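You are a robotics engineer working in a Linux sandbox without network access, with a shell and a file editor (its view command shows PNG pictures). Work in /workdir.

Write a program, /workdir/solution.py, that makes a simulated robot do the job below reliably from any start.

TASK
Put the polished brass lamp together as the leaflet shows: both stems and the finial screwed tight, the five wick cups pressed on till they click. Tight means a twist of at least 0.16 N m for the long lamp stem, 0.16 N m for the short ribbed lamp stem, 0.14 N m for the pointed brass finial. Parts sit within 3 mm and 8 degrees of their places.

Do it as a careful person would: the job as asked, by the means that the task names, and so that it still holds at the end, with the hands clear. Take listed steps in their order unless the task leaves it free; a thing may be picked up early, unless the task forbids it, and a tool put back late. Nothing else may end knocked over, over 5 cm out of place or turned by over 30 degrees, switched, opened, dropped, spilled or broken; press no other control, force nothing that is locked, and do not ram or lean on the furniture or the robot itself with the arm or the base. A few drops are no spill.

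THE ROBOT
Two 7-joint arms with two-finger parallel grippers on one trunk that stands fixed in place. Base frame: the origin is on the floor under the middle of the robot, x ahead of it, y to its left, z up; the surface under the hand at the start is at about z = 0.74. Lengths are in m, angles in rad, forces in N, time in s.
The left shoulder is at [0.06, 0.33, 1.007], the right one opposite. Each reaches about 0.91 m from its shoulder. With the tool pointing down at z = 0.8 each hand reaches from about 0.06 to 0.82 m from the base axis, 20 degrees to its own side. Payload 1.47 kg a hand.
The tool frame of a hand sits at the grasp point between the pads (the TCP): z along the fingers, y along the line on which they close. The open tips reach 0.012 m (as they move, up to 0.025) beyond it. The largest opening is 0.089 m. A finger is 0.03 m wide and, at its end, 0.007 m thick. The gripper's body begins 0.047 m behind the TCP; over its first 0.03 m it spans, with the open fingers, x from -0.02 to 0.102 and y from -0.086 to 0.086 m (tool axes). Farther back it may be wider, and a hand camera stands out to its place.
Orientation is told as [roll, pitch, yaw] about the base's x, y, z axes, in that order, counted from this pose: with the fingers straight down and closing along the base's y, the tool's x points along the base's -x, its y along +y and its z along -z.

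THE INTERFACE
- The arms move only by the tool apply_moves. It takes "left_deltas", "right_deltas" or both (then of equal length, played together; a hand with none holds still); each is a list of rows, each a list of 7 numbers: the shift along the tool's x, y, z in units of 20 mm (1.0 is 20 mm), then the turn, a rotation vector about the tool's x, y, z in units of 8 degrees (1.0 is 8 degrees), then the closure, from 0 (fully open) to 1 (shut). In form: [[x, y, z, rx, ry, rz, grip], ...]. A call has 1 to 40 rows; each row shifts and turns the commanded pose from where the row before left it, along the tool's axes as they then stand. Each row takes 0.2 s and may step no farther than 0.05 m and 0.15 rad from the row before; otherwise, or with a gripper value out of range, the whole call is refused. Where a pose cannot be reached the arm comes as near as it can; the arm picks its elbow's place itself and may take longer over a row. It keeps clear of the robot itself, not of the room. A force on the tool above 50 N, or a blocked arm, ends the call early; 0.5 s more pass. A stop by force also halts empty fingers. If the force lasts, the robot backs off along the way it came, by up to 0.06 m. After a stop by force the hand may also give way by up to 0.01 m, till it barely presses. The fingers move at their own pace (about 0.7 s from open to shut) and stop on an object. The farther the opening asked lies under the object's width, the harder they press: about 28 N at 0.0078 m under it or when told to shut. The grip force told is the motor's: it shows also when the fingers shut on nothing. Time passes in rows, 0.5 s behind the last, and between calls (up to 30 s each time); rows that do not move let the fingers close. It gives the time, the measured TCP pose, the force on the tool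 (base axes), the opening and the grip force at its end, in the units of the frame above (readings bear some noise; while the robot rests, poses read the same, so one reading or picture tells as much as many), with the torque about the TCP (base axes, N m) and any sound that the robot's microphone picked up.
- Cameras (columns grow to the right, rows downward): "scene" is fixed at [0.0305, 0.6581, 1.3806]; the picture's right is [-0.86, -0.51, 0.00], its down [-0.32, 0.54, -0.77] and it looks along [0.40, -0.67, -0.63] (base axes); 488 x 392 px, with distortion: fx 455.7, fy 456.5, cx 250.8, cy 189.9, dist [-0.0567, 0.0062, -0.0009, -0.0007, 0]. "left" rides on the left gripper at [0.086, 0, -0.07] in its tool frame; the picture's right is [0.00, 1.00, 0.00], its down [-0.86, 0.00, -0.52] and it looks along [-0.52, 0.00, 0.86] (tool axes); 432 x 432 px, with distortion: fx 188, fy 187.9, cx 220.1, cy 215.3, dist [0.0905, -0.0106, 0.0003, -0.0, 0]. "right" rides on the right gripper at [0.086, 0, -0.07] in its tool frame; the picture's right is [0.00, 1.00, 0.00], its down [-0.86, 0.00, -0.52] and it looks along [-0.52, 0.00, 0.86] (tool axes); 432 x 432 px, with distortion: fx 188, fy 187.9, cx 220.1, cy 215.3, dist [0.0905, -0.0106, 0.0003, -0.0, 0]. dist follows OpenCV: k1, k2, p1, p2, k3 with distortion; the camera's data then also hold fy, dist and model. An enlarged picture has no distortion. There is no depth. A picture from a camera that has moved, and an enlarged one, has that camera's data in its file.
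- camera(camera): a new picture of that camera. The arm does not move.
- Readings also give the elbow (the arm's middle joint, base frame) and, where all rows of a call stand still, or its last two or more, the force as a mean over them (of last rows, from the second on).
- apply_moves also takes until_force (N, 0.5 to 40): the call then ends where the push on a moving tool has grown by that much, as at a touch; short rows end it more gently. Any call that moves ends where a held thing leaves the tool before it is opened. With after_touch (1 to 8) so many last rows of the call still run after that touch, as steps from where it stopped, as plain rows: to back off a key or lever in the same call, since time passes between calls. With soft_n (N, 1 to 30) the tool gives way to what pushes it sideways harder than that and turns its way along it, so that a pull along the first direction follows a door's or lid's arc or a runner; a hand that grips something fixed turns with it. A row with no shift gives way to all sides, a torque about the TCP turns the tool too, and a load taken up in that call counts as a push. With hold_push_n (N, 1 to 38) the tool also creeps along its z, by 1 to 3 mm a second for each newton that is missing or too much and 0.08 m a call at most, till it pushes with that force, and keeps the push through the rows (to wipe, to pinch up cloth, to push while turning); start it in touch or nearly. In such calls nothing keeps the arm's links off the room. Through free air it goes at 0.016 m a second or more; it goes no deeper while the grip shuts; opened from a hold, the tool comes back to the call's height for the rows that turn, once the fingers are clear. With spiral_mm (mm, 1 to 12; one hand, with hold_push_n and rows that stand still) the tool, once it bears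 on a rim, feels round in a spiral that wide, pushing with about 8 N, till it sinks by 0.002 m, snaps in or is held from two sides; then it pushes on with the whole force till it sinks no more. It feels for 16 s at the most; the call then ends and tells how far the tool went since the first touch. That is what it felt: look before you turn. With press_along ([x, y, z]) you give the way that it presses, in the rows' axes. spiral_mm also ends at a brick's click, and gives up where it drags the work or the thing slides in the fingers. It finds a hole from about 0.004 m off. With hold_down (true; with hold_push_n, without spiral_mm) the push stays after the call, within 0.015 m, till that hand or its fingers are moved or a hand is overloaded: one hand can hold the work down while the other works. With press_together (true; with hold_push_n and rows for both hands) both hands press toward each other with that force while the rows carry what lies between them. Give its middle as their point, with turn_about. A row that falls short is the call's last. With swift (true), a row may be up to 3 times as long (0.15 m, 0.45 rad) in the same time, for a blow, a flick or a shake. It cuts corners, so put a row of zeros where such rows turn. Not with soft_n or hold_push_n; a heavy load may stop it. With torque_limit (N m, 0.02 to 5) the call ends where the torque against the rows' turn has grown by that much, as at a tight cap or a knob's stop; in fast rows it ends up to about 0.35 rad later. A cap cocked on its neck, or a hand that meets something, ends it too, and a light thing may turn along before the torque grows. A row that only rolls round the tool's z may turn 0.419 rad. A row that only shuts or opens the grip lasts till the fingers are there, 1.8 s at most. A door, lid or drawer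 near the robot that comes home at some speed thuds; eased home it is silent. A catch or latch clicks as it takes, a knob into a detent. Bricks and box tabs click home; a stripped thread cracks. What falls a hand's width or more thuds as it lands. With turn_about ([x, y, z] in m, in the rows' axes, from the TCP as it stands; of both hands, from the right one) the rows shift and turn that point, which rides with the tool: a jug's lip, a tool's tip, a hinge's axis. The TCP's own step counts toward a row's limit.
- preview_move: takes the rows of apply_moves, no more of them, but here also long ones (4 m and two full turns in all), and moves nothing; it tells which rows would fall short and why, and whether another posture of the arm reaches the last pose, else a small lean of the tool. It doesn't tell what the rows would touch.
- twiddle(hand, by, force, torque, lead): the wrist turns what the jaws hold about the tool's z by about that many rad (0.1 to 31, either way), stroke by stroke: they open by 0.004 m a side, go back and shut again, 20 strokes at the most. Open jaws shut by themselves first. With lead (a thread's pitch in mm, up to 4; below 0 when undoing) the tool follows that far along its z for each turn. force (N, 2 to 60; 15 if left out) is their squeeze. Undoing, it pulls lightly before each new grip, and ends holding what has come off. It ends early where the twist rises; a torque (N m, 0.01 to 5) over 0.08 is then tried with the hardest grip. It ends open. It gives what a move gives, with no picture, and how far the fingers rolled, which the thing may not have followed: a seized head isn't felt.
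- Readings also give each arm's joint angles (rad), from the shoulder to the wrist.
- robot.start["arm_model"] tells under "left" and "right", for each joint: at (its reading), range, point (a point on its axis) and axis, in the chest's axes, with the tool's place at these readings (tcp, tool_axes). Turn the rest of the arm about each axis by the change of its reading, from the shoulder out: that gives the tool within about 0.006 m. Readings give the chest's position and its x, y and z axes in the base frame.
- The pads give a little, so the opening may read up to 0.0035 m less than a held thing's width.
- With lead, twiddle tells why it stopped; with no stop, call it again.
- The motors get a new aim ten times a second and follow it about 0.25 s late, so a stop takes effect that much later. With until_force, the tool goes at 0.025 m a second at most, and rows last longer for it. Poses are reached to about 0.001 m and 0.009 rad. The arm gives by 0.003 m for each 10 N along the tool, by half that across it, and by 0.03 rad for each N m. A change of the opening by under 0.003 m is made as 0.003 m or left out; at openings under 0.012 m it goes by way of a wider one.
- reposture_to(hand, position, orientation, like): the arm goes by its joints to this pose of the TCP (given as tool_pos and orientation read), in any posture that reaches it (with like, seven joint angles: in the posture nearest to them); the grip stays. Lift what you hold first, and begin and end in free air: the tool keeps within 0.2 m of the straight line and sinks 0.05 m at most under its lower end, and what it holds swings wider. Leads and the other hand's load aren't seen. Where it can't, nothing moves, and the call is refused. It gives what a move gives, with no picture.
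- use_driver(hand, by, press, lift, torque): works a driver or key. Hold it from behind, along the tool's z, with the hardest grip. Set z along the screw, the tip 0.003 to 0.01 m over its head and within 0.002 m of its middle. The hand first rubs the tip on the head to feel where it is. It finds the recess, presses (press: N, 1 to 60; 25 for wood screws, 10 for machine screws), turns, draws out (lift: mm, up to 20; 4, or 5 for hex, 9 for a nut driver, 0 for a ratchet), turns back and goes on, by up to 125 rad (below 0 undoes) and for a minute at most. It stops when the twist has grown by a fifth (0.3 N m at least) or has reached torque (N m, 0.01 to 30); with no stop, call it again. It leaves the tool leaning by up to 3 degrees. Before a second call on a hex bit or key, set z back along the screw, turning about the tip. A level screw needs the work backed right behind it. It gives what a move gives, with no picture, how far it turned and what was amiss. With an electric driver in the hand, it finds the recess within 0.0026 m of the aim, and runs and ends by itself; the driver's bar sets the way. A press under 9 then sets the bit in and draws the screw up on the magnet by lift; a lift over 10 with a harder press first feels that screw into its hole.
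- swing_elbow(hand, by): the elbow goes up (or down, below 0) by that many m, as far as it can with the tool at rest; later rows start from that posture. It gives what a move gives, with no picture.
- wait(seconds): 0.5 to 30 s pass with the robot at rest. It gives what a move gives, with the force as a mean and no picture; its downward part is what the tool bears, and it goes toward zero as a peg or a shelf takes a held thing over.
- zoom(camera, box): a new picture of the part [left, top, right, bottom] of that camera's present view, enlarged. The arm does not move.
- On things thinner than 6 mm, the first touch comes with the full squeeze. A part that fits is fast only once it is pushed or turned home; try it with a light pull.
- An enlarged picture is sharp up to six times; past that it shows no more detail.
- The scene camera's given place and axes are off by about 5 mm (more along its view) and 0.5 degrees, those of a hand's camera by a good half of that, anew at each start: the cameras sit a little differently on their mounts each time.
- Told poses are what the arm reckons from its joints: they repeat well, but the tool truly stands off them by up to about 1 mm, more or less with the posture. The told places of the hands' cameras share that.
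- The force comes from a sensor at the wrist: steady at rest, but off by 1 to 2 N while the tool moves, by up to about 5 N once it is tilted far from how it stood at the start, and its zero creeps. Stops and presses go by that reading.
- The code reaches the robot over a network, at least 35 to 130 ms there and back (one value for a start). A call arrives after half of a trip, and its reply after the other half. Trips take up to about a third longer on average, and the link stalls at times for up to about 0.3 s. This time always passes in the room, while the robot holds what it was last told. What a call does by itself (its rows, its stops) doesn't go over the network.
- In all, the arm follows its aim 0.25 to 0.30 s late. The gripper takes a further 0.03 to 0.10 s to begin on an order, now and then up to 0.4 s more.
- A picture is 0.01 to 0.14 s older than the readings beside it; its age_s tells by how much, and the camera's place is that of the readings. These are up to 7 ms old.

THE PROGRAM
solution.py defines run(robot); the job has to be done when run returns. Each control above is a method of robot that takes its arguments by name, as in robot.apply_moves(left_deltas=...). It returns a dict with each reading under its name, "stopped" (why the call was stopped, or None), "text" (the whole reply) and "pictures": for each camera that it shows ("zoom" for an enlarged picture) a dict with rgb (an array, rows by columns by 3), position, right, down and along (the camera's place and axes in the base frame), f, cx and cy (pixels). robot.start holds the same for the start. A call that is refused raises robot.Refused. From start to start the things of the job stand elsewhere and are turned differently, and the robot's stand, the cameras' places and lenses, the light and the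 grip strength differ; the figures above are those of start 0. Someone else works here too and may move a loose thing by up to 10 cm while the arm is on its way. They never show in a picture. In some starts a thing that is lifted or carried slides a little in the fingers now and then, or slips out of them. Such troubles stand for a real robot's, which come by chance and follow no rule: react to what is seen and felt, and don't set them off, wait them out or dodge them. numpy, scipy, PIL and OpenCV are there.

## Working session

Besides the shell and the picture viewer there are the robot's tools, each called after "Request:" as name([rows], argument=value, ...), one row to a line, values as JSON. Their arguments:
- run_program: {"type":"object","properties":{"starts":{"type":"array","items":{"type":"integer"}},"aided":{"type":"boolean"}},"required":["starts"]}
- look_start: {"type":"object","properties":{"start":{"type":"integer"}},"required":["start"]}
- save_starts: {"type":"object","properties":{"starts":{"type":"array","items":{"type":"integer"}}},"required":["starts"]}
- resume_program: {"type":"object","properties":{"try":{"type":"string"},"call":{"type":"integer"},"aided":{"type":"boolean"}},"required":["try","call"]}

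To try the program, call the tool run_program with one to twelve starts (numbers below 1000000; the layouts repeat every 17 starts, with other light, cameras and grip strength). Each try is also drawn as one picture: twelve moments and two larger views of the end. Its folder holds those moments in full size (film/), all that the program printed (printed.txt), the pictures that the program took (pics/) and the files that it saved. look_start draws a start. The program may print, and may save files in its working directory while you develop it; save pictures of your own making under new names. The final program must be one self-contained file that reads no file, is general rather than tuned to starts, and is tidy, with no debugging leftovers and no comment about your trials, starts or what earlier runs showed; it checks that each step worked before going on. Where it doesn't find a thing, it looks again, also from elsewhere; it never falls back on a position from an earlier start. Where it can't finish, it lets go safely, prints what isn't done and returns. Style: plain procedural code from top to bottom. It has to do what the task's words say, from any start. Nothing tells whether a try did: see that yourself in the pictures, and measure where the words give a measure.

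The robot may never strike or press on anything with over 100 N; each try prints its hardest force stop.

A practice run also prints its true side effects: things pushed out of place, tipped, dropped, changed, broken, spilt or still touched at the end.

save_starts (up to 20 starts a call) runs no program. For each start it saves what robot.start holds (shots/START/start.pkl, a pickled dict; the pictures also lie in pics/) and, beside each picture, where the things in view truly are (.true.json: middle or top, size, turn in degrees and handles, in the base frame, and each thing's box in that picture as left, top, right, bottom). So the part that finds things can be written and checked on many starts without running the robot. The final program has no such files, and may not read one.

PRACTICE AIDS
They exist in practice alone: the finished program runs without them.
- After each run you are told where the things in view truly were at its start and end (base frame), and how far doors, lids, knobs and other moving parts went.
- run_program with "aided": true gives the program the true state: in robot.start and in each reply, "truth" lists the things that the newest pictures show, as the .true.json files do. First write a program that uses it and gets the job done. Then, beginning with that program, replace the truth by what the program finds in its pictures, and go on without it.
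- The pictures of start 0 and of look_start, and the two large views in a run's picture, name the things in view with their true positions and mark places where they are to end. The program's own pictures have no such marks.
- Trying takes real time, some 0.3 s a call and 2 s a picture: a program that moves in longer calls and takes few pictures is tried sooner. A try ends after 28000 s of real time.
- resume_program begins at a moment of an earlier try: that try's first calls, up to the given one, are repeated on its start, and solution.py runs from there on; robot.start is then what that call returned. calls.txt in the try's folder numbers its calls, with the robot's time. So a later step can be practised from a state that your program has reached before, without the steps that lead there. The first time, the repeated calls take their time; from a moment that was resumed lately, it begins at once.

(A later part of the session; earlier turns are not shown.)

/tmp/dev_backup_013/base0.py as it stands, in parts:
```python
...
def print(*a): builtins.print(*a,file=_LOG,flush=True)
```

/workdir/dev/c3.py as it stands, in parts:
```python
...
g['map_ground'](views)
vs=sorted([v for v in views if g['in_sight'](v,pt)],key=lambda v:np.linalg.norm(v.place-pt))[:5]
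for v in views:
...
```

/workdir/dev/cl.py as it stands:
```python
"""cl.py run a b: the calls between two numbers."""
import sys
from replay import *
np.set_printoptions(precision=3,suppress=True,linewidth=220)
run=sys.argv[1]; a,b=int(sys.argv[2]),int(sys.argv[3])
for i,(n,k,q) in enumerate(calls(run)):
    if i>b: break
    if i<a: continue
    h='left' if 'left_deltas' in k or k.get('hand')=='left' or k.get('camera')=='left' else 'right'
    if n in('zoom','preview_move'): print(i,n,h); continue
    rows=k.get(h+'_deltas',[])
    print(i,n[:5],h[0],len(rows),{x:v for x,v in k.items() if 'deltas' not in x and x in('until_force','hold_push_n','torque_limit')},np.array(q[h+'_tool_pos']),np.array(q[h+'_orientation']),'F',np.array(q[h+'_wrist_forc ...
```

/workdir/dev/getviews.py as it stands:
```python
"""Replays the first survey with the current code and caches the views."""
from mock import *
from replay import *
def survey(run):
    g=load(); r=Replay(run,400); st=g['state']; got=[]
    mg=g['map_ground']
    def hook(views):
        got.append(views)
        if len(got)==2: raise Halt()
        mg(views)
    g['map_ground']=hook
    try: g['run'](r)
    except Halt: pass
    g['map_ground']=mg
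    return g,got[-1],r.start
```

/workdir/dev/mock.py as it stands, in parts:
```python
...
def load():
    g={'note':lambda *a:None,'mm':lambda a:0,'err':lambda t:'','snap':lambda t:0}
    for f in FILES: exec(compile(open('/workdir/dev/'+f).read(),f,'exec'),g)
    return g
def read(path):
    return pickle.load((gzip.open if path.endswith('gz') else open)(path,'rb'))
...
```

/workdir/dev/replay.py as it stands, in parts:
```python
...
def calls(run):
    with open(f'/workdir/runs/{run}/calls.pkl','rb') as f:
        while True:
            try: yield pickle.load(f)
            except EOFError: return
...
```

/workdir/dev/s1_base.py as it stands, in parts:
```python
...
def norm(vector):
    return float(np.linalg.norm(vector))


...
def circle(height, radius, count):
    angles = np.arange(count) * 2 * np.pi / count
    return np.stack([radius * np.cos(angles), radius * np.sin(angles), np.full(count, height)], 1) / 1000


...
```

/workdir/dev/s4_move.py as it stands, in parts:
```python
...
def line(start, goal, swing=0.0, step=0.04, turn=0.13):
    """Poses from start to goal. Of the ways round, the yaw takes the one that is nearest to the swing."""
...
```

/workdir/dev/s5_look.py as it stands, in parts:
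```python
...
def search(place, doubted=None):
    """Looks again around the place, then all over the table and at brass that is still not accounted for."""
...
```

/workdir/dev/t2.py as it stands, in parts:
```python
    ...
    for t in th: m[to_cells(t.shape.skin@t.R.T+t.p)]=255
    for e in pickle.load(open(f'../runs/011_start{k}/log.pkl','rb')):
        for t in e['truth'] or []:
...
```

View /tmp/m.png

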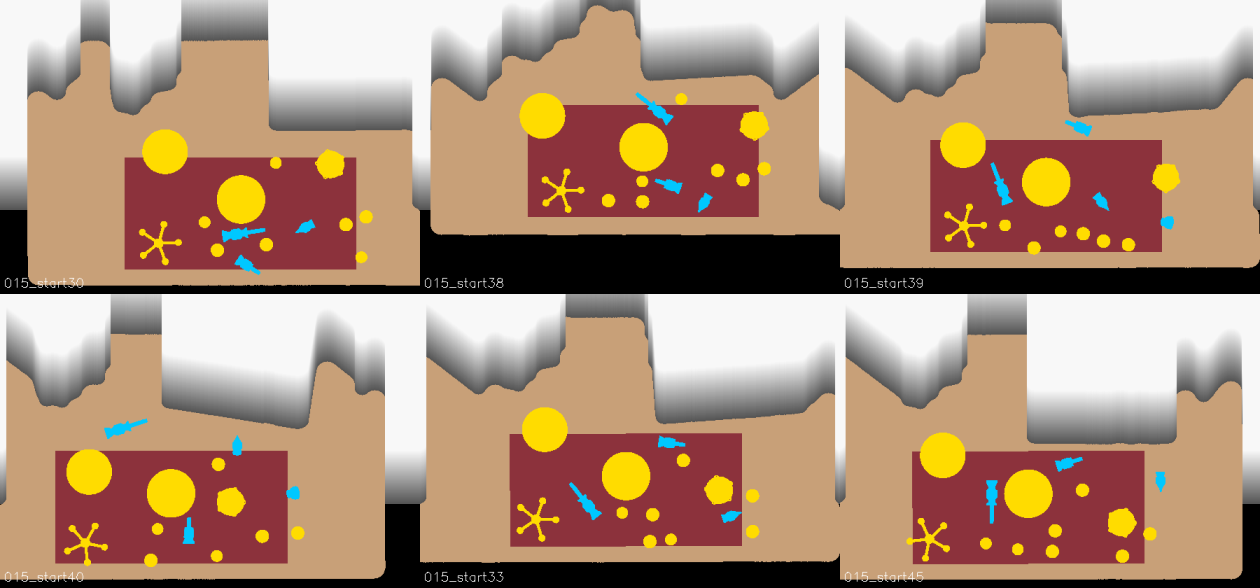

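```bash
cd /workdir/dev; sed -i "s/vs=sorted(\[v for v in views if g\['in_sight'\](v,pt)\]/vs=sorted([v for v in views if g['in_sight'](v,pt) and np.linalg.norm((v.place-pt)[:2])<1.7*(v.place-pt)[2]]/; s/^res=\[\]/res=[]; np.set_printoptions(precision=4); print(st.mount,st.table_height)/" c3.py; python3 c3.py 015_start30 "[0.264,-0.435,0.76]" | cut -c1-250
```

```text
{'name': 'small wick cup', 'centre': [0.264, -0.435, 0.753], 'size': [0.036, 0.034, 0.026], 'yaw': -66.0, 'tilt': 0, 'foot_top_z': [0.74, 0.766]}
2 [array([ 0.24, -0.26,  1.11]), array([ 0.56, -0.14,  1.11])] 0.7389304963680512
{'left': array([-0.002 , -0.0019, -0.0037, -0.0051, -0.0031, -0.0014]), 'right': array([ 0.0036, -0.0004, -0.0046,  0.0016, -0.0003,  0.0003])} 0.7389304963680512
cup 0.0 -> [ 0.2617 -0.4387  0.7452] 0.14 0.84 0.86 0.207 14.8 0.7308
cup 1.15 -> [ 0.2602 -0.4449  0.746 ] 0.81 0.55 0.61 0.147 15.0 0.7291
cup 1.15 -> [ 0.2594 -0.443   0.744 ] 0.6 0.7 0.73 0.173 15.5 0.7271
cup 1.15 -> [ 0.2556 -0.4402  0.7513] 1.14 0.47 0.52 0.124 11.6 0.736
cup 1.15 -> [ 0.2602 -0.4449  0.746 ] 0.81 0.58 0.64 0.158 15.1 0.7292
cup 1.15 -> [ 0.2555 -0.4402  0.751 ] 1.13 0.4 0.51 0.123 11.6 0.7356
cup 1.15 -> [ 0.2601 -0.4449  0.7457] 0.78 0.61 0.61 0.15 14.9 0.7288
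cup 3.14 -> [ 0.2661 -0.4329  0.7615] 2.56 0.52 0.64 0.152 12.4 0.7406
bead 0.0 -> [ 0.2635 -0.4345  0.7601] 0.29 0.79 0.79 0.132 18.6 0.7477
bead 1.57 -> [ 0.2634 -0.4348  0.7595] 0.71 0.73 0.73 0.123 18.4 0.745
bead 1.57 -> [ 0.2635 -0.4348  0.7596] 0.75 0.77 0.77 0.124 18.4 0.7448
bead 1.57 -> [ 0.2635 -0.4347  0.7594] 2.3 0.79 0.69 0.114 17.1 0.7444
```

```bash
cd /workdir/dev; cat > c5.py <<'E'
from getviews import *
import sys,cv2
N={'wide drip dish':'dish','brass bead':'bead','five-armed lamp ring':'ring','five-lipped oil bowl':'bowl','long lamp stem':'long','short ribbed lamp stem':'short','small wick cup':'cup','pointed brass finial':'finial','brass lamp foot':'foot'}
run=sys.argv[1]
g,views,start=survey(run); st=g['state']
g['map_ground'](views)
np.set_printoptions(precision=1)
things=sorted(g['find_things'](views,[],list(g['COUNTS']),0.001),key=lambda t:-t.match)
idx={id(v):k for k,v in enumerate(views)}
for t in things:
    m=g['middle_of'](t); ts=[x for x in start['truth'] if N.get(x['name'])==t.kind]
    e=min([m-x['centre'] for x in ts],key=np.linalg.norm)
    print(t.kind,t.level,e*1e3,' '.join('%d:%.1f/%.1f'%(idx[id(s.view)],np.linalg.norm(s.shift)*1e3,s.growth*1e3) for s in t.sightings if s.weight>30))
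E
python3 c5.py 015_start30; python3 c5.py 015_start38
```

```text
bead True [ 0.2  0.4 -1. ] 0:0.3/0.1 1:0.3/-0.0 3:0.8/0.0 4:0.3/-0.2 6:0.6/-0.1 8:0.6/-0.1 9:0.4/-0.3
dish False [ 0.5  1.2 -0.3] 0:0.8/0.2 1:0.8/0.3 2:0.3/0.3 3:0.5/0.2 4:1.4/0.3 7:1.7/0.3 8:1.2/0.2 9:1.5/-0.1
bead True [ 0.5  0.1 -1.1] 2:0.2/0.1 4:0.8/-0.4 5:0.6/-0.0 6:0.5/-0.1 7:0.9/0.1 8:0.6/0.1 9:0.3/-0.0
cup True [ 0.1  0.6 -1. ] 1:0.8/0.5 4:0.7/-0.5 5:0.1/-0.1 6:0.5/0.4 8:0.4/-0.3 9:0.1/-0.5
short False [-0.3  0.3 -0.9] 1:0.2/0.1 5:0.4/0.0 6:0.7/0.1 8:0.7/-0.4 9:0.3/-0.3
cup True [ 0.3  0.4 -1.1] 4:0.9/-0.6 6:0.5/0.0 8:0.1/-0.4 9:0.6/0.2
cup True [ 0.1  0.9 -1.1] 3:0.2/-0.5 4:0.4/-0.6 5:0.2/0.1 6:0.5/0.2 9:0.5/-0.2
foot True [-0.1  0.2 -1. ] 1:0.6/-0.1 2:0.1/-0.0 3:0.3/-0.2 4:1.3/-0.4 5:0.3/0.1 6:0.5/0.3 7:0.6/0.3 8:0.1/0.4 9:0.3/-0.2
long False [ 0.1  0.9 -0.5] 1:0.5/0.1 3:0.5/-0.3 4:0.6/-0.4 5:0.4/0.1 6:0.7/0.2 8:0.6/-0.1 9:0.1/-0.2
ring True [ 5.1  2.6 -1.2] 0:0.1/0.3 1:0.4/0.3 3:0.7/0.3 4:0.1/-0.2 6:0.3/0.1 8:0.8/0.0 9:0.7/-0.4
finial False [ 0.6 -0.8 -2.1] 1:0.4/-0.4 3:0.9/-0.4 4:0.4/-0.6 5:0.4/-0.2 6:0.6/-0.4 7:0.8/-0.3 8:0.6/-0.4 9:0.7/-0.5
bowl True [ 0.2  1.7 -1.2] 1:0.7/-0.3 4:1.3/-0.6 5:1.4/0.7 7:3.3/0.1 8:1.0/0.5 9:2.1/0.4
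bead True [-268.8 -244.6   -1.2] 4:3.2/0.2 5:2.0/0.9 8:1.4/0.6
cup True [ 0.2  1.  -1.1] 8:0.4/-0.1
bead True [-0.1 -0.1 -0. ] 1:0.3/0.0 2:1.4/0.1 3:1.3/0.0 4:0.3/-0.3 5:0.1/-0.0 6:0.9/-0.0 7:0.9/0.0 8:0.8/0.0 9:0.4/-0.3
dish True [-0.   0.2 -0.1] 1:1.6/-0.0 2:1.1/0.2 4:0.7/0.3 7:0.7/0.3 9:1.2/-0.8
foot True [-0.5  0.  -0.1] 1:0.3/-0.2 2:0.6/0.0 3:1.0/0.1 4:0.2/-0.5 5:0.2/-0.3 6:0.9/-0.3 7:0.4/0.1 8:0.3/0.1 9:0.3/-0.5
long False [-1.  -0.3  0.4] 2:0.9/-0.3 4:0.7/-0.3 5:0.4/-0.3 7:1.0/-0.3 9:0.2/-0.2
cup True [-0.1  0.1 -0. ] 2:1.7/0.0 4:0.4/-0.5 5:0.2/-0.3 6:1.1/-0.1 7:1.1/0.4 8:0.8/0.4 9:0.3/-0.5
cup True [-0.1  0.6 -0.1] 0:0.4/-0.0 1:0.3/-0.3 2:1.0/0.6 4:0.9/-0.4 6:0.1/-0.3 7:0.8/0.0 8:0.2/0.2 9:0.2/-0.7
cup True [-0.   0.8 -0.1] 1:0.4/-0.2 4:0.7/-0.7 5:0.4/-0.4 6:0.8/-0.4 8:0.3/0.4 9:0.1/-0.1
cup True [ 0.2  1.  -0.1] 1:0.7/-0.3 4:0.7/-0.6 5:0.5/-0.1 8:0.2/-0.0 9:0.1/0.3
finial False [ 0.2 -0.3 -1.2] 1:0.1/-0.5 3:2.4/-0.5 4:1.0/-0.7 5:0.1/-0.3 6:1.1/-0.3 7:0.9/-0.3 8:0.7/-0.5 9:0.3/-0.5
short False [ 0.2 -0.3  0. ] 1:0.3/-0.4 2:1.7/-0.0 3:1.4/-0.0 4:0.5/-0.4 5:0.3/-0.2 6:1.7/-0.4 7:0.8/-0.2 8:0.5/-0.2 9:0.4/-0.3
ring True [ 4.9  2.1 -0.4] 0:0.6/0.2 1:0.4/0.2 2:0.6/0.4 3:1.2/0.6 4:1.6/0.5 6:0.6/-0.2 8:0.2/0.1 9:0.2/-0.9
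bead True [-1.2  0.2 -0.1] 2:0.8/0.1 4:0.6/-0.0 5:0.4/-0.1 7:0.8/0.0 9:0.3/0.1
cup True [-0.1  1.4 -0.2] 4:0.4/-0.2 5:1.0/-0.3 6:1.7/-0.5 8:0.8/-0.1 9:0.3/0.2
bowl True [-0.7  3.1 -0.2] 1:0.8/-0.3 4:0.8/-0.7 5:1.6/0.2 9:2.4/0.3
```

```bash
cd /workdir/dev; cat lg; W=260 ./lg 015_start40 7 40 'xxxx' | cut -c1-330; python3 cl.py 015_start40 184 204 | cut -c1-220
```

```text
#!/bin/bash
# lg run from to [exclude-regex]: the dev log between two call numbers
awk -F'[/ ]' -v a=$2 -v b=$3 '$2>=a && $2<=b' /workdir/runs/$1/dev.txt | grep -v "^[0-9/]* \(${4:-XXXX}\)" | cut -c1-${W:-200}
184 preview_move left
185 apply l 13 {} [ 0.274 -0.082  0.864] [ 0.016  1.178 -2.744] F [ 0.7 -0.5 -1. ] T [-0.02  0.16  0.08] w 0.0274  
186 apply l 2 {} [ 0.273 -0.083  0.814] [ 0.021  1.176 -2.728] F [ 0.1 -0.6 -1.3] T [-0.01  0.1   0.07] w 0.0274  
187 apply l 1 {} [ 0.273 -0.082  0.814] [ 0.017  1.176 -2.732] F [ 0.1 -0.3 -1.3] T [-0.02  0.1   0.05] w 0.0274  
188 zoom left
189 apply l 1 {} [ 0.273 -0.083  0.798] [ 0.019  1.175 -2.729] F [ 0.3 -0.8 -1.1] T [0.   0.15 0.12] w 0.0274  
190 apply l 1 {} [ 0.274 -0.081  0.794] [ 0.018  1.176 -2.729] F [ 0.4 -0.5 -1.3] T [-0.01  0.11  0.09] w 0.0274  
191 apply l 1 {} [ 0.274 -0.082  0.792] [ 0.018  1.176 -2.731] F [ 0.3 -0.6 -1.4] T [0.   0.1  0.09] w 0.0274  
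192 apply l 1 {'until_force': 3} [ 0.274 -0.082  0.782] [ 0.017  1.174 -2.735] F [-0.1 -0.3 -1.3] T [-0.02  0.09  0.03] w 0.0274 stopped in row 1 (left hand): the force on the tool changed by as much as was asked; the co
193 apply l 1 {} [ 0.274 -0.082  0.782] [ 0.019  1.174 -2.733] F [-0.1 -0.5  0.4] T [0.01 0.06 0.06] w 0.04  
194 apply l 3 {} [ 0.255 -0.09   0.79 ] [ 0.019  1.174 -2.731] F [ 0.2 -0.2  0.6] T [-0.02  0.09  0.04] w 0.04  
195 apply l 2 {} [ 0.213 -0.106  0.81 ] [ 0.019  1.173 -2.733] F [ 0.2 -0.3  0.4] T [0.   0.07 0.05] w 0.04  
196 apply l 1 {} [ 0.214 -0.105  0.81 ] [ 0.019  1.174 -2.733] F [ 0.2 -0.6  0.3] T [0.02 0.06 0.08] w 0.0493  
197 preview_move left
198 preview_move left
199 preview_move left
200 preview_move left
201 preview_move left
202 preview_move left
203 preview_move left
204 preview_move left
```

```bash
cd /workdir/dev; W=400 ./lg 015_start40 160 210 | cut -c1-330 | head -30; python3 - <<'E'
from replay import *
from mock import *
for i,(n,k,q) in enumerate(calls('015_start40')):
    if i in(184,197): print(i,[np.round(r,1).tolist() for r in k['left_deltas']]); print(q['text'][:900])
    if i in(187,196): print(q['left_joint angles'],q['left_elbow'],q['right_joint angles'],q['right_elbow'],q['right_tool_pos'])
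    if i>197: break
E
```

```text
142/167 calib 133 0.231 [0.9 0 6.2 2.6 3.5 -3 1 -2.5 -1.7 -3.1 -3.4 0.7 -0.5]
142/167 calib 132 0.228 [0.8 -0.1 6.3 2.4 3.6 -3 1 -2.6 -1.7 -3.1 -3.5 0.7 -0.5]
142/167 stock ((dish, [0.491 0.344 0.762], 0, True, 0.966), (bead, [0.251 -0.021 0.761], 0, True, 0.98), (bead, [0.328 0.149 0.762], 0, True, 0.978), (long, [0.619 0.238 0.754], 91, False, 0.926), (ring, [0.288 0.354 0.763], 0, True, 0.855), (short, [0.323 0.059 0.766], 93, False, 0.846), (cup, [0.512 -0.025 0.764], 0, True, 0.9
142/167 PICK left short [0.323 0.059 0.766] t 1.63 s 1.19 1 d 0.01 0.006
157/173 close [-0.3 0.3 0] ax 0.007 m 0.804 0.123 abs 0.01 ERR[0.2 -0.4 -0.2] t94/93
166/179 gripped 27.4  [0.1 -0.1 0.2] [0.4 -0.4 0]
166/180 absence 0.069 ERR[1.2 -0.3 -0.2] t94/93
168/183 load [0.2 -0 -0] ax [-0.007 -0] m 1 0.04 abs 0.002 ERR[0.9 0 0.1] t93/94 was ERR[0.7 -0 -0.6] t94/94
168/183 load [0.3 -0 0.4] ax [-0.009 -0.001] m 1 0.04 abs 0.002 ERR[0.8 0 -0.2] t93/94 was ERR[0.7 -0 -0.6] t94/94
168/184 SET DOWN [0.288 -0.076 0.751] (-2.75, [-0.005 1.18 0]) 0
175/188 load [0 -0 0.1] ax [0 -0] m 0.926 0.038 abs 0.01 ERR[-0.7 -0 1.9] t0/1 was ERR[-0.8 -0.1 1.9] t0/1
175/188 load [-0.6 -0 0.6] ax [0.003 -0] m 1 0.034 abs 0.01 ERR[-0.3 0.2 1.1] t0/1 was ERR[-0.8 -0.1 1.9] t0/1
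179/192 down True [0.1 0.5 2.9]
182/195 PICK left cup [0.512 -0.025 0.764] t 0
186/197 preview ((left hand would fall short, row 1, 2, 3 (row 1: the arm would meet the other arm; short by 0.031 m and 0.541 rad; another posture of the arm reaches the last pose)))
186/197 PICK right cup [0.512 -0.025 0.764] t 0
186/198 preview ((left hand would fall short, row 1, 2, 3 (row 1: the arm would meet the other arm; short by 0.119 m and 0.0 rad; another posture of the arm reaches the last pose)))
186/199 preview ((left hand would fall short, row 1, 2, 3, 4 (row 1: the arm would meet the other arm; short by 0.119 m and 0.0 rad; another posture of the arm reaches the last pose)))
186/200 preview ((left hand would fall short, row 1, 2, 3, 4 (row 1: the arm would meet the other arm; short by 0.119 m and 0.0 rad; another posture of the arm reaches the last pose)))
186/201 preview ((left hand would fall short, row 1, 2, 3 (row 1: the arm would meet the other arm; short by 0.119 m and 0.0 rad; another posture of the arm reaches the last pose)))
186/202 preview ((left hand would fall short, row 1, 2, 3, 4, 5 (row 1: the arm would meet the other arm; short by 0.098 m and 0.0 rad; another posture of the arm reaches the last pose)))
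186/203 preview ((left hand would fall short, row 1, 2, 3, 4, 5 (row 1: the arm would meet the other arm; short by 0.098 m and 0.0 rad; another posture of the arm reaches the last pose)))
186/204 preview ((left hand would fall short, row 1, 2, 3, 4, 5 (row 1: the arm would meet the other arm; short by 0.098 m and 0.0 rad; no clear posture reaches the last pose from here; it does with the tool turned by [-0.087, -0.035, -0.244] rad))
186/204 RETRY the left hand found no way out
186/204 PICK left cup [0.512 -0.025 0.764] t 0
192/206 preview ((left hand would fall short, row 1, 2, 3 (row 1: the arm would meet the other arm; short by 0.031 m and 0.541 rad; another posture of the arm reaches the last pose)))
192/206 PICK right cup [0.512 -0.025 0.764] t 0
192/207 preview ((left hand would fall short, row 1, 2, 3 (row 1: the arm would meet the other arm; short by 0.119 m and 0.0 rad; another posture of the arm reaches the last pose)))
192/208 preview ((left hand would fall short, row 1, 2, 3, 4 (row 1: the arm would meet the other arm; short by 0.119 m and 0.0 rad; another posture of the arm reaches the last pose)))
192/209 preview ((left hand would fall short, row 1, 2, 3, 4 (row 1: the arm would meet the other arm; short by 0.119 m and 0.0 rad; another posture of the arm reaches the last pose)))
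184 [[0.0, 0.0, 0.0, 0.0, 0.0, 0.0, 1.0], [-1.2, 2.4, 0.6, -0.2, 3.9, -0.9, 1.0], [-1.6, 2.2, -0.1, 0.3, 3.9, -0.9, 1.0], [-1.5, 1.9, -1.1, 0.7, 3.9, -0.6, 1.0], [-2.3, -0.0, 1.0, 0.0, 0.0, 0.0, 1.0], [-1.6, -0.0, 0.7, 0.0, 0.0, 0.0, 1.0], [0.0, 0.0, -3.5, 0.0, 0.0, 0.0, 1.0]]
every row is in reach
[1.733, 0.606, -0.209, 2.0, -0.976, 1.333, 2.583] [0.037, 0.1221, 1.2191] [-0.56, -0.55, 0.0, 2.251, 0.0, 1.435, -0.565] [-0.0321, -0.2729, 1.2842] [0.3298, -0.4999, 1.0701]
[1.796, 0.668, -0.145, 1.885, -0.894, 1.438, 2.59] [0.018, 0.1109, 1.205] [-0.56, -0.55, 0.0, 2.251, 0.0, 1.435, -0.564] [-0.0318, -0.2729, 1.2839] [0.3297, -0.4999, 1.0702]
197 [[1.6, 0.0, -0.7, 0.0, -4.2, 0.0, 0.4], [0.9, 0.0, -1.4, 0.0, -4.2, 0.0, 0.4], [2.6, 0.3, 0.0, 0.0, 0.0, 4.2, 0.4], [2.3, -1.1, 0.0, 0.0, 0.0, 4.2, 0.4], [1.3, -2.2, 0.0, 0.0, 0.0, 4.2, 0.4], [-0.2, -2.6, 0.0, 0.0, 0.0, 4.2, 0.4], [-1.6, -2.0, 0.0, 0.0, 0.0, 4.2, 0.4], [-2.4, -0.8, 0.0, 0.0, 0.0, 4.2, 0.4], [-0.0, -0.0, 0.0, 0.0, 0.0, 0.0, 0.4], [0.0, 0.0, 4.5, 0.0, 0.0, 0.0, 0.4]]
left hand would fall short: row 1, 2, 3 (row 1: the arm would meet the other arm; short by 0.031 m and 0.541 rad; another posture of the arm reaches the last pose)
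```

```bash
cd /workdir/dev; grep -h "preview" ../runs/01[1-5]_*/dev.txt | sed 's/.*(row [0-9]*: //; s/; short by.*//' | sort | uniq -c; grep -c preview ../runs/01[3-5]_*/dev.txt | tr '\n' ' ' | sed 's#../runs/##g; s#/dev.txt##g'; ls ../runs/015_start40; cat > c6.py <<'E'
from replay import *
from mock import load
import glob,os
g=load(); st=g['state']
import matplotlib; matplotlib.use('Agg'); import matplotlib.pyplot as plt
P=[]
for run in sorted(os.path.basename(p) for p in glob.glob('/workdir/runs/01[45]_*')):
    for i,(n,k,q) in enumerate(calls(run)):
        if n=='start':
            st.robot=type('R',(),{'start':q}); st.arms={h:g['read_arm'](h) for h in g['HANDS']}
        if n=='apply_moves':
            h='left' if 'left_deltas' in k else 'right'
            pts=g['posture'](h,np.array(q[h+'_joint angles']))[2]
            P.append([pts[5][0],pts[5][1]*g['SIDE'][h],pts[5][2],pts[3][0],pts[3][1]*g['SIDE'][h]])
P=np.array(P); plt.figure(figsize=(8,6)); plt.scatter(P[:,1],P[:,0],c=P[:,2],s=4); plt.colorbar(); plt.scatter(P[:,4],P[:,3],c='r',s=1); plt.grid(); plt.savefig('/tmp/m.png',dpi=80)
E
python3 c6.py
```

```text
     48 joint 7 at its end (1 is at the shoulder)
     74 the arm would meet the other arm
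      6 the arm would meet the robot's body
013_start18:2 013_start19:0 013_start20:48 013_start21:0 014_start21:0 014_start22:0 014_start23:1 014_start24:0 014_start25:1 014_start26:0 014_start27:0 014_start28:0 014_start29:0 015_start30:0 015_start31:0 015_start32:0 015_start33:0 015_start38:0 015_start39:4 015_start40:71 015_start42:1 015_start44:0 015_start45:0 calls.pkl
calls.txt
dev.txt
film
film.png
pics
printed.txt
snap_0167_lay_out.gz
snap_0204_lay_out.gz
snap_0204_search.gz
snap_0213_lay_out.gz
snap_0213_search.gz
snap_0222_lay_out.gz
snap_0222_search.gz
snap_0231_lay_out.gz
snap_0231_search.gz
snap_0240_lay_out.gz
snap_0240_search.gz
snap_0249_lay_out.gz
snap_0249_search.gz
snap_0258_lay_out.gz
snap_0258_search.gz
solution.pyTraceback (most recent call last):
  File "/workdir/dev/c6.py", line 5, in <module>
    import matplotlib; matplotlib.use('Agg'); import matplotlib.pyplot as plt
    ^^^^^^^^^^^^^^^^^
ModuleNotFoundError: No module named 'matplotlib'
```

```bash
cd /workdir/dev; python3 - <<'E'
s=open('c6.py').read()
s=s.replace("import matplotlib; matplotlib.use('Agg'); import matplotlib.pyplot as plt\n","")
s=s[:s.index("P=np.array(P)")]+'''
P=np.array(P); im=np.full((560,800,3),255,np.uint8)
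px=lambda x,y:(int(400-y*600+100),int(460-x*600))
for v in np.arange(-1,1,0.1): cv2.line(im,px(v,-1),px(v,1),(220,220,220)); cv2.line(im,px(-1,v),px(1,v),(220,220,220)); cv2.putText(im,'%.1f'%v,px(v,0.8),0,0.4,(0,0,0)); cv2.putText(im,'%.1f'%v,px(-0.15,v),0,0.4,(0,0,0))
for p in P:
    c=np.clip((p[2]-0.85)/0.5,0,1); cv2.circle(im,px(p[0],p[1]),2,(int(255*c),0,int(255*(1-c))),-1); cv2.circle(im,px(p[3],p[4]),1,(0,180,0),-1)
cv2.circle(im,px(0.06,-0.33),30,(0,0,0)); cv2.circle(im,px(0.06,0.33),30,(0,0,0))
sc=cv2.imread('/workdir/runs/015_start40/film/'+sorted(os.listdir('/workdir/runs/015_start40/film'))[-1]); sc=cv2.resize(sc,(int(sc.shape[1]*560/sc.shape[0]),560))
cv2.imwrite('/tmp/m.png',np.hstack([im,sc]))
'''
open('c6.py','w').write(s)
E
python3 c6.py; grep -h preview ../runs/014_start2[35]/dev.txt ../runs/015_start{39,42}/dev.txt ../runs/013_start18/dev.txt | cut -c1-200; ls ../runs/015_start40/film
```

```text
165/181 preview ((left hand would fall short, row 4, 7 (row 4: the arm would meet the other arm; short by 0.01 m and 0.105 rad; no clear posture reaches the last pose from here; it does with the tool 
173/187 preview ((left hand would fall short, row 8 (row 8: the arm would meet the robot's body; short by 0.012 m and 0.0 rad; no clear posture reaches the last pose from here; it does with the tool t
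236/245 preview ((right hand would fall short, row 7, 8, 9, 10, 11 (row 7: the arm would meet the robot's body; short by 0.005 m and 0.349 rad; another posture of the arm reaches the last pose)))
236/246 preview ((right hand would fall short, row 7, 8, 9, 10, 11 (row 7: the arm would meet the robot's body; short by 0.005 m and 0.227 rad; another posture of the arm reaches the last pose)))
236/247 preview ((right hand would fall short, row 7, 8, 11 (row 7: the arm would meet the robot's body; short by 0.001 m and 0.07 rad; another posture of the arm reaches the last pose)))
236/248 preview ((right hand would fall short, row 7, 8, 9, 10, 11, 12, 13 (row 7: the arm would meet the robot's body; short by 0.006 m and 0.349 rad; another posture of the arm reaches the last pose
182/185 preview ((left hand would fall short, row 8 (row 8: the arm would meet the robot's body; short by 0.004 m and 0.0 rad; no clear posture reaches the last pose from here; it does with the tool t
283/285 preview ((right hand would fall short, row 7, 8, 9 (row 7: the arm would meet the other arm; short by 0.022 m and 0.105 rad; no clear posture reaches the last pose from here; it does with the 
285/287 preview ((right hand would fall short, row 9 (row 9: the arm would meet the other arm; short by 0.095 m and 0.0 rad; no clear posture reaches the last pose from here; it does with the tool tur
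00_0s.png
01_15s.png
02_33s.png
03_46s.png
04_64s.png
05_99s.png
06_117s.png
07_133s.png
08_160s.png
09_178s.png
10_208s.png
11_224s.png
```

View /tmp/m.png

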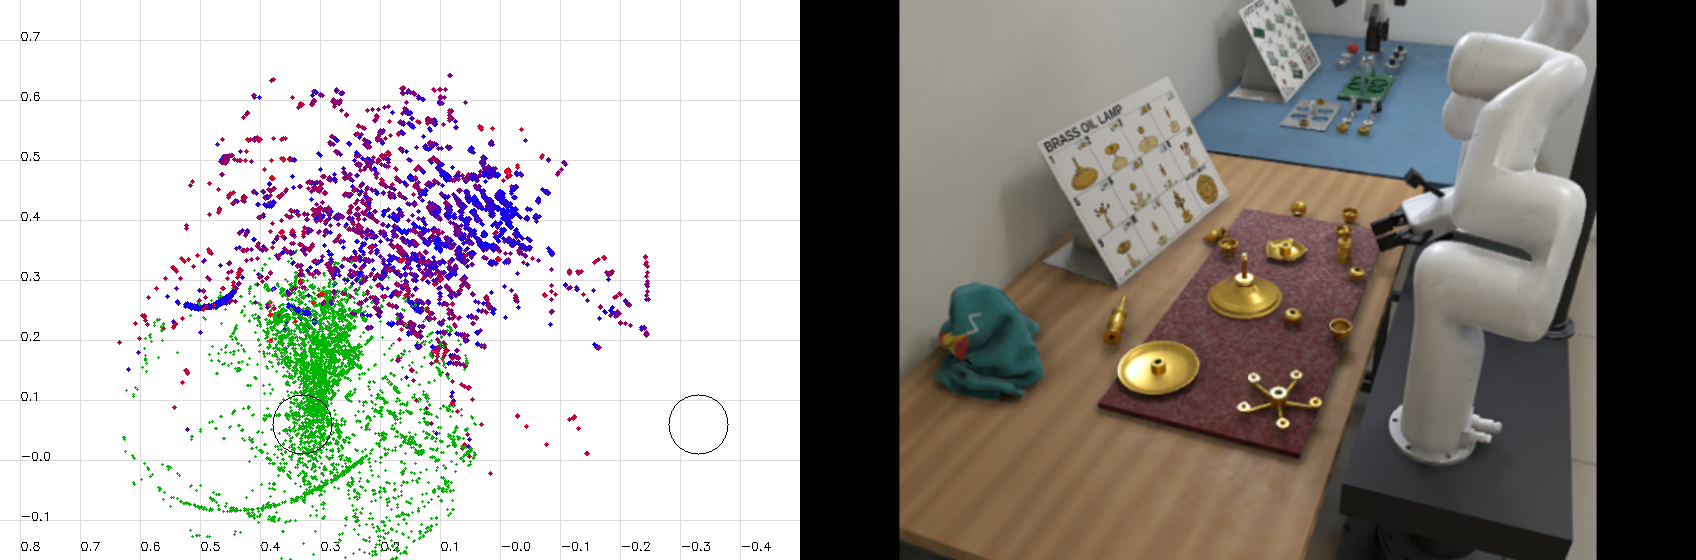

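```bash
cd /workdir/dev; cat > c7.py <<'E'
from replay import *
from mock import load
import glob,os,re
g=load(); st=g['state']
from scipy.spatial import cKDTree
def links(h,q):
    pts=g['posture'](h,np.array(q))[2]
    return np.vstack([np.linspace(pts[3],pts[5],7),(pts[5]+pts[6])/2,pts[6]])
for run in sorted(os.path.basename(p) for p in glob.glob('/workdir/runs/01[345]_*')):
    best=(9,); out=[]
    for i,(n,k,q) in enumerate(calls(run)):
        if n=='start':
            st.robot=type('R',(),{'start':q}); st.arms={h:g['read_arm'](h) for h in g['HANDS']}; T={}; last=q
            for h,o in (g['HANDS'],g['HANDS'][::-1]):
                p,R,pts,ax=g['posture'](o,np.array(g['PARK_JOINTS']))
                poly=[pts[0]-[0,0,0.27],pts[0],pts[3],pts[5],p]
                T[h]=cKDTree(np.vstack([np.linspace(a,b,20) for a,b in zip(poly,poly[1:])]))
            if run.endswith('18'): print(np.round(poly,2), np.round(pts,2))
        if n=='apply_moves':
            h='left' if 'left_deltas' in k else 'right'; last=q
            best=min(best,(round(T[h].query(links(h,q[h+'_joint angles']))[0].min(),3),i))
        if n=='preview_move' and 'would meet' in q['text'] and len(out)<4:
            h='left' if 'left_deltas' in k else 'right'; st.reading=last; p,R=g['pose_of'](h); jq=np.array(last[h+'_joint angles'])
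            r0=int(re.search(r'\(row (\d+)',q['text']).group(1))
            for row in k[h+'_deltas'][:r0]:
                row=np.array(row)
                for f in np.linspace(0.2,1,5):
                    pose=(p+R@row[:3]*0.02*f,R@g['rot'](row[3:6]*np.radians(8)*f)); r=g['track'](h,jq,pose)
                    if r: jq=r[0]
                p,R=pose
            L=links(h,jq); out.append(('other' if 'other arm' in q['text'] else 'body',round(T[h].query(L)[0].min(),3),L[6].round(2).tolist(),p.round(2).tolist()))
    print(run,best,*out,sep='\n    ' if out else ' ')
E
python3 c7.py | sed 's/np.float64//g'
```

```text
[[ 0.06  0.33  0.74]
 [ 0.06  0.33  1.01]
 [-0.03  0.27  1.28]
 [ 0.26  0.46  1.32]
 [ 0.33  0.5   1.07]] [[ 0.06  0.33  1.01]
 [ 0.06  0.33  1.01]
 [-0.07  0.25  1.26]
 [-0.03  0.27  1.28]
 [ 0.26  0.46  1.32]
 [ 0.26  0.46  1.32]
 [ 0.33  0.5   1.22]]
013_start18
    ((0.215), 299)
    ('other', (0.144), [0.01, 0.09, 1.27], [0.15, 0.16, 1.07])
    ('other', (0.184), [0.14, 0.09, 1.1], [0.18, 0.16, 0.86])
013_start19 ((0.203), 347)
013_start20 ((0.391), 876)
013_start21 ((0.444), 9)
014_start21 ((0.386), 200)
014_start22 ((0.387), 252)
014_start23
    ((0.388), 989)
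    ('other', (0.2), [0.08, -0.13, 1.02], [0.27, -0.08, 0.86])
014_start24 ((0.382), 234)
014_start25
    ((0.216), 577)
    ('body', (0.359), [-0.06, 0.06, 0.88], [0.19, 0.08, 0.81])
014_start26 ((0.282), 199)
014_start27 ((0.389), 651)
014_start28 ((0.175), 369)
014_start29 ((0.388), 1426)
015_start30 ((0.423), 169)
015_start31 ((0.221), 793)
015_start32 ((0.171), 828)
015_start33 ((0.334), 231)
015_start38 ((0.381), 232)
015_start39
    ((0.339), 339)
    ('body', (0.6), [0.24, -0.25, 1.02], [0.44, -0.19, 0.86])
    ('body', (0.606), [0.26, -0.24, 1.02], [0.46, -0.19, 0.86])
    ('body', (0.549), [0.23, -0.19, 0.98], [0.46, -0.18, 0.86])
    ('body', (0.508), [0.16, -0.17, 1.03], [0.36, -0.14, 0.86])
015_start40
    ((0.174), 196)
    ('other', (0.208), [0.1, -0.09, 1.08], [0.21, -0.11, 0.84])
    ('other', (0.173), [0.0, -0.14, 1.09], [0.21, -0.11, 0.94])
    ('other', (0.173), [0.0, -0.14, 1.09], [0.21, -0.11, 0.94])
    ('other', (0.173), [0.0, -0.14, 1.09], [0.21, -0.11, 0.94])
015_start42
    ((0.18), 350)
    ('body', (0.359), [-0.06, 0.06, 0.87], [0.19, 0.08, 0.81])
015_start44 ((0.214), 795)
015_start45 ((0.173), 386)
```

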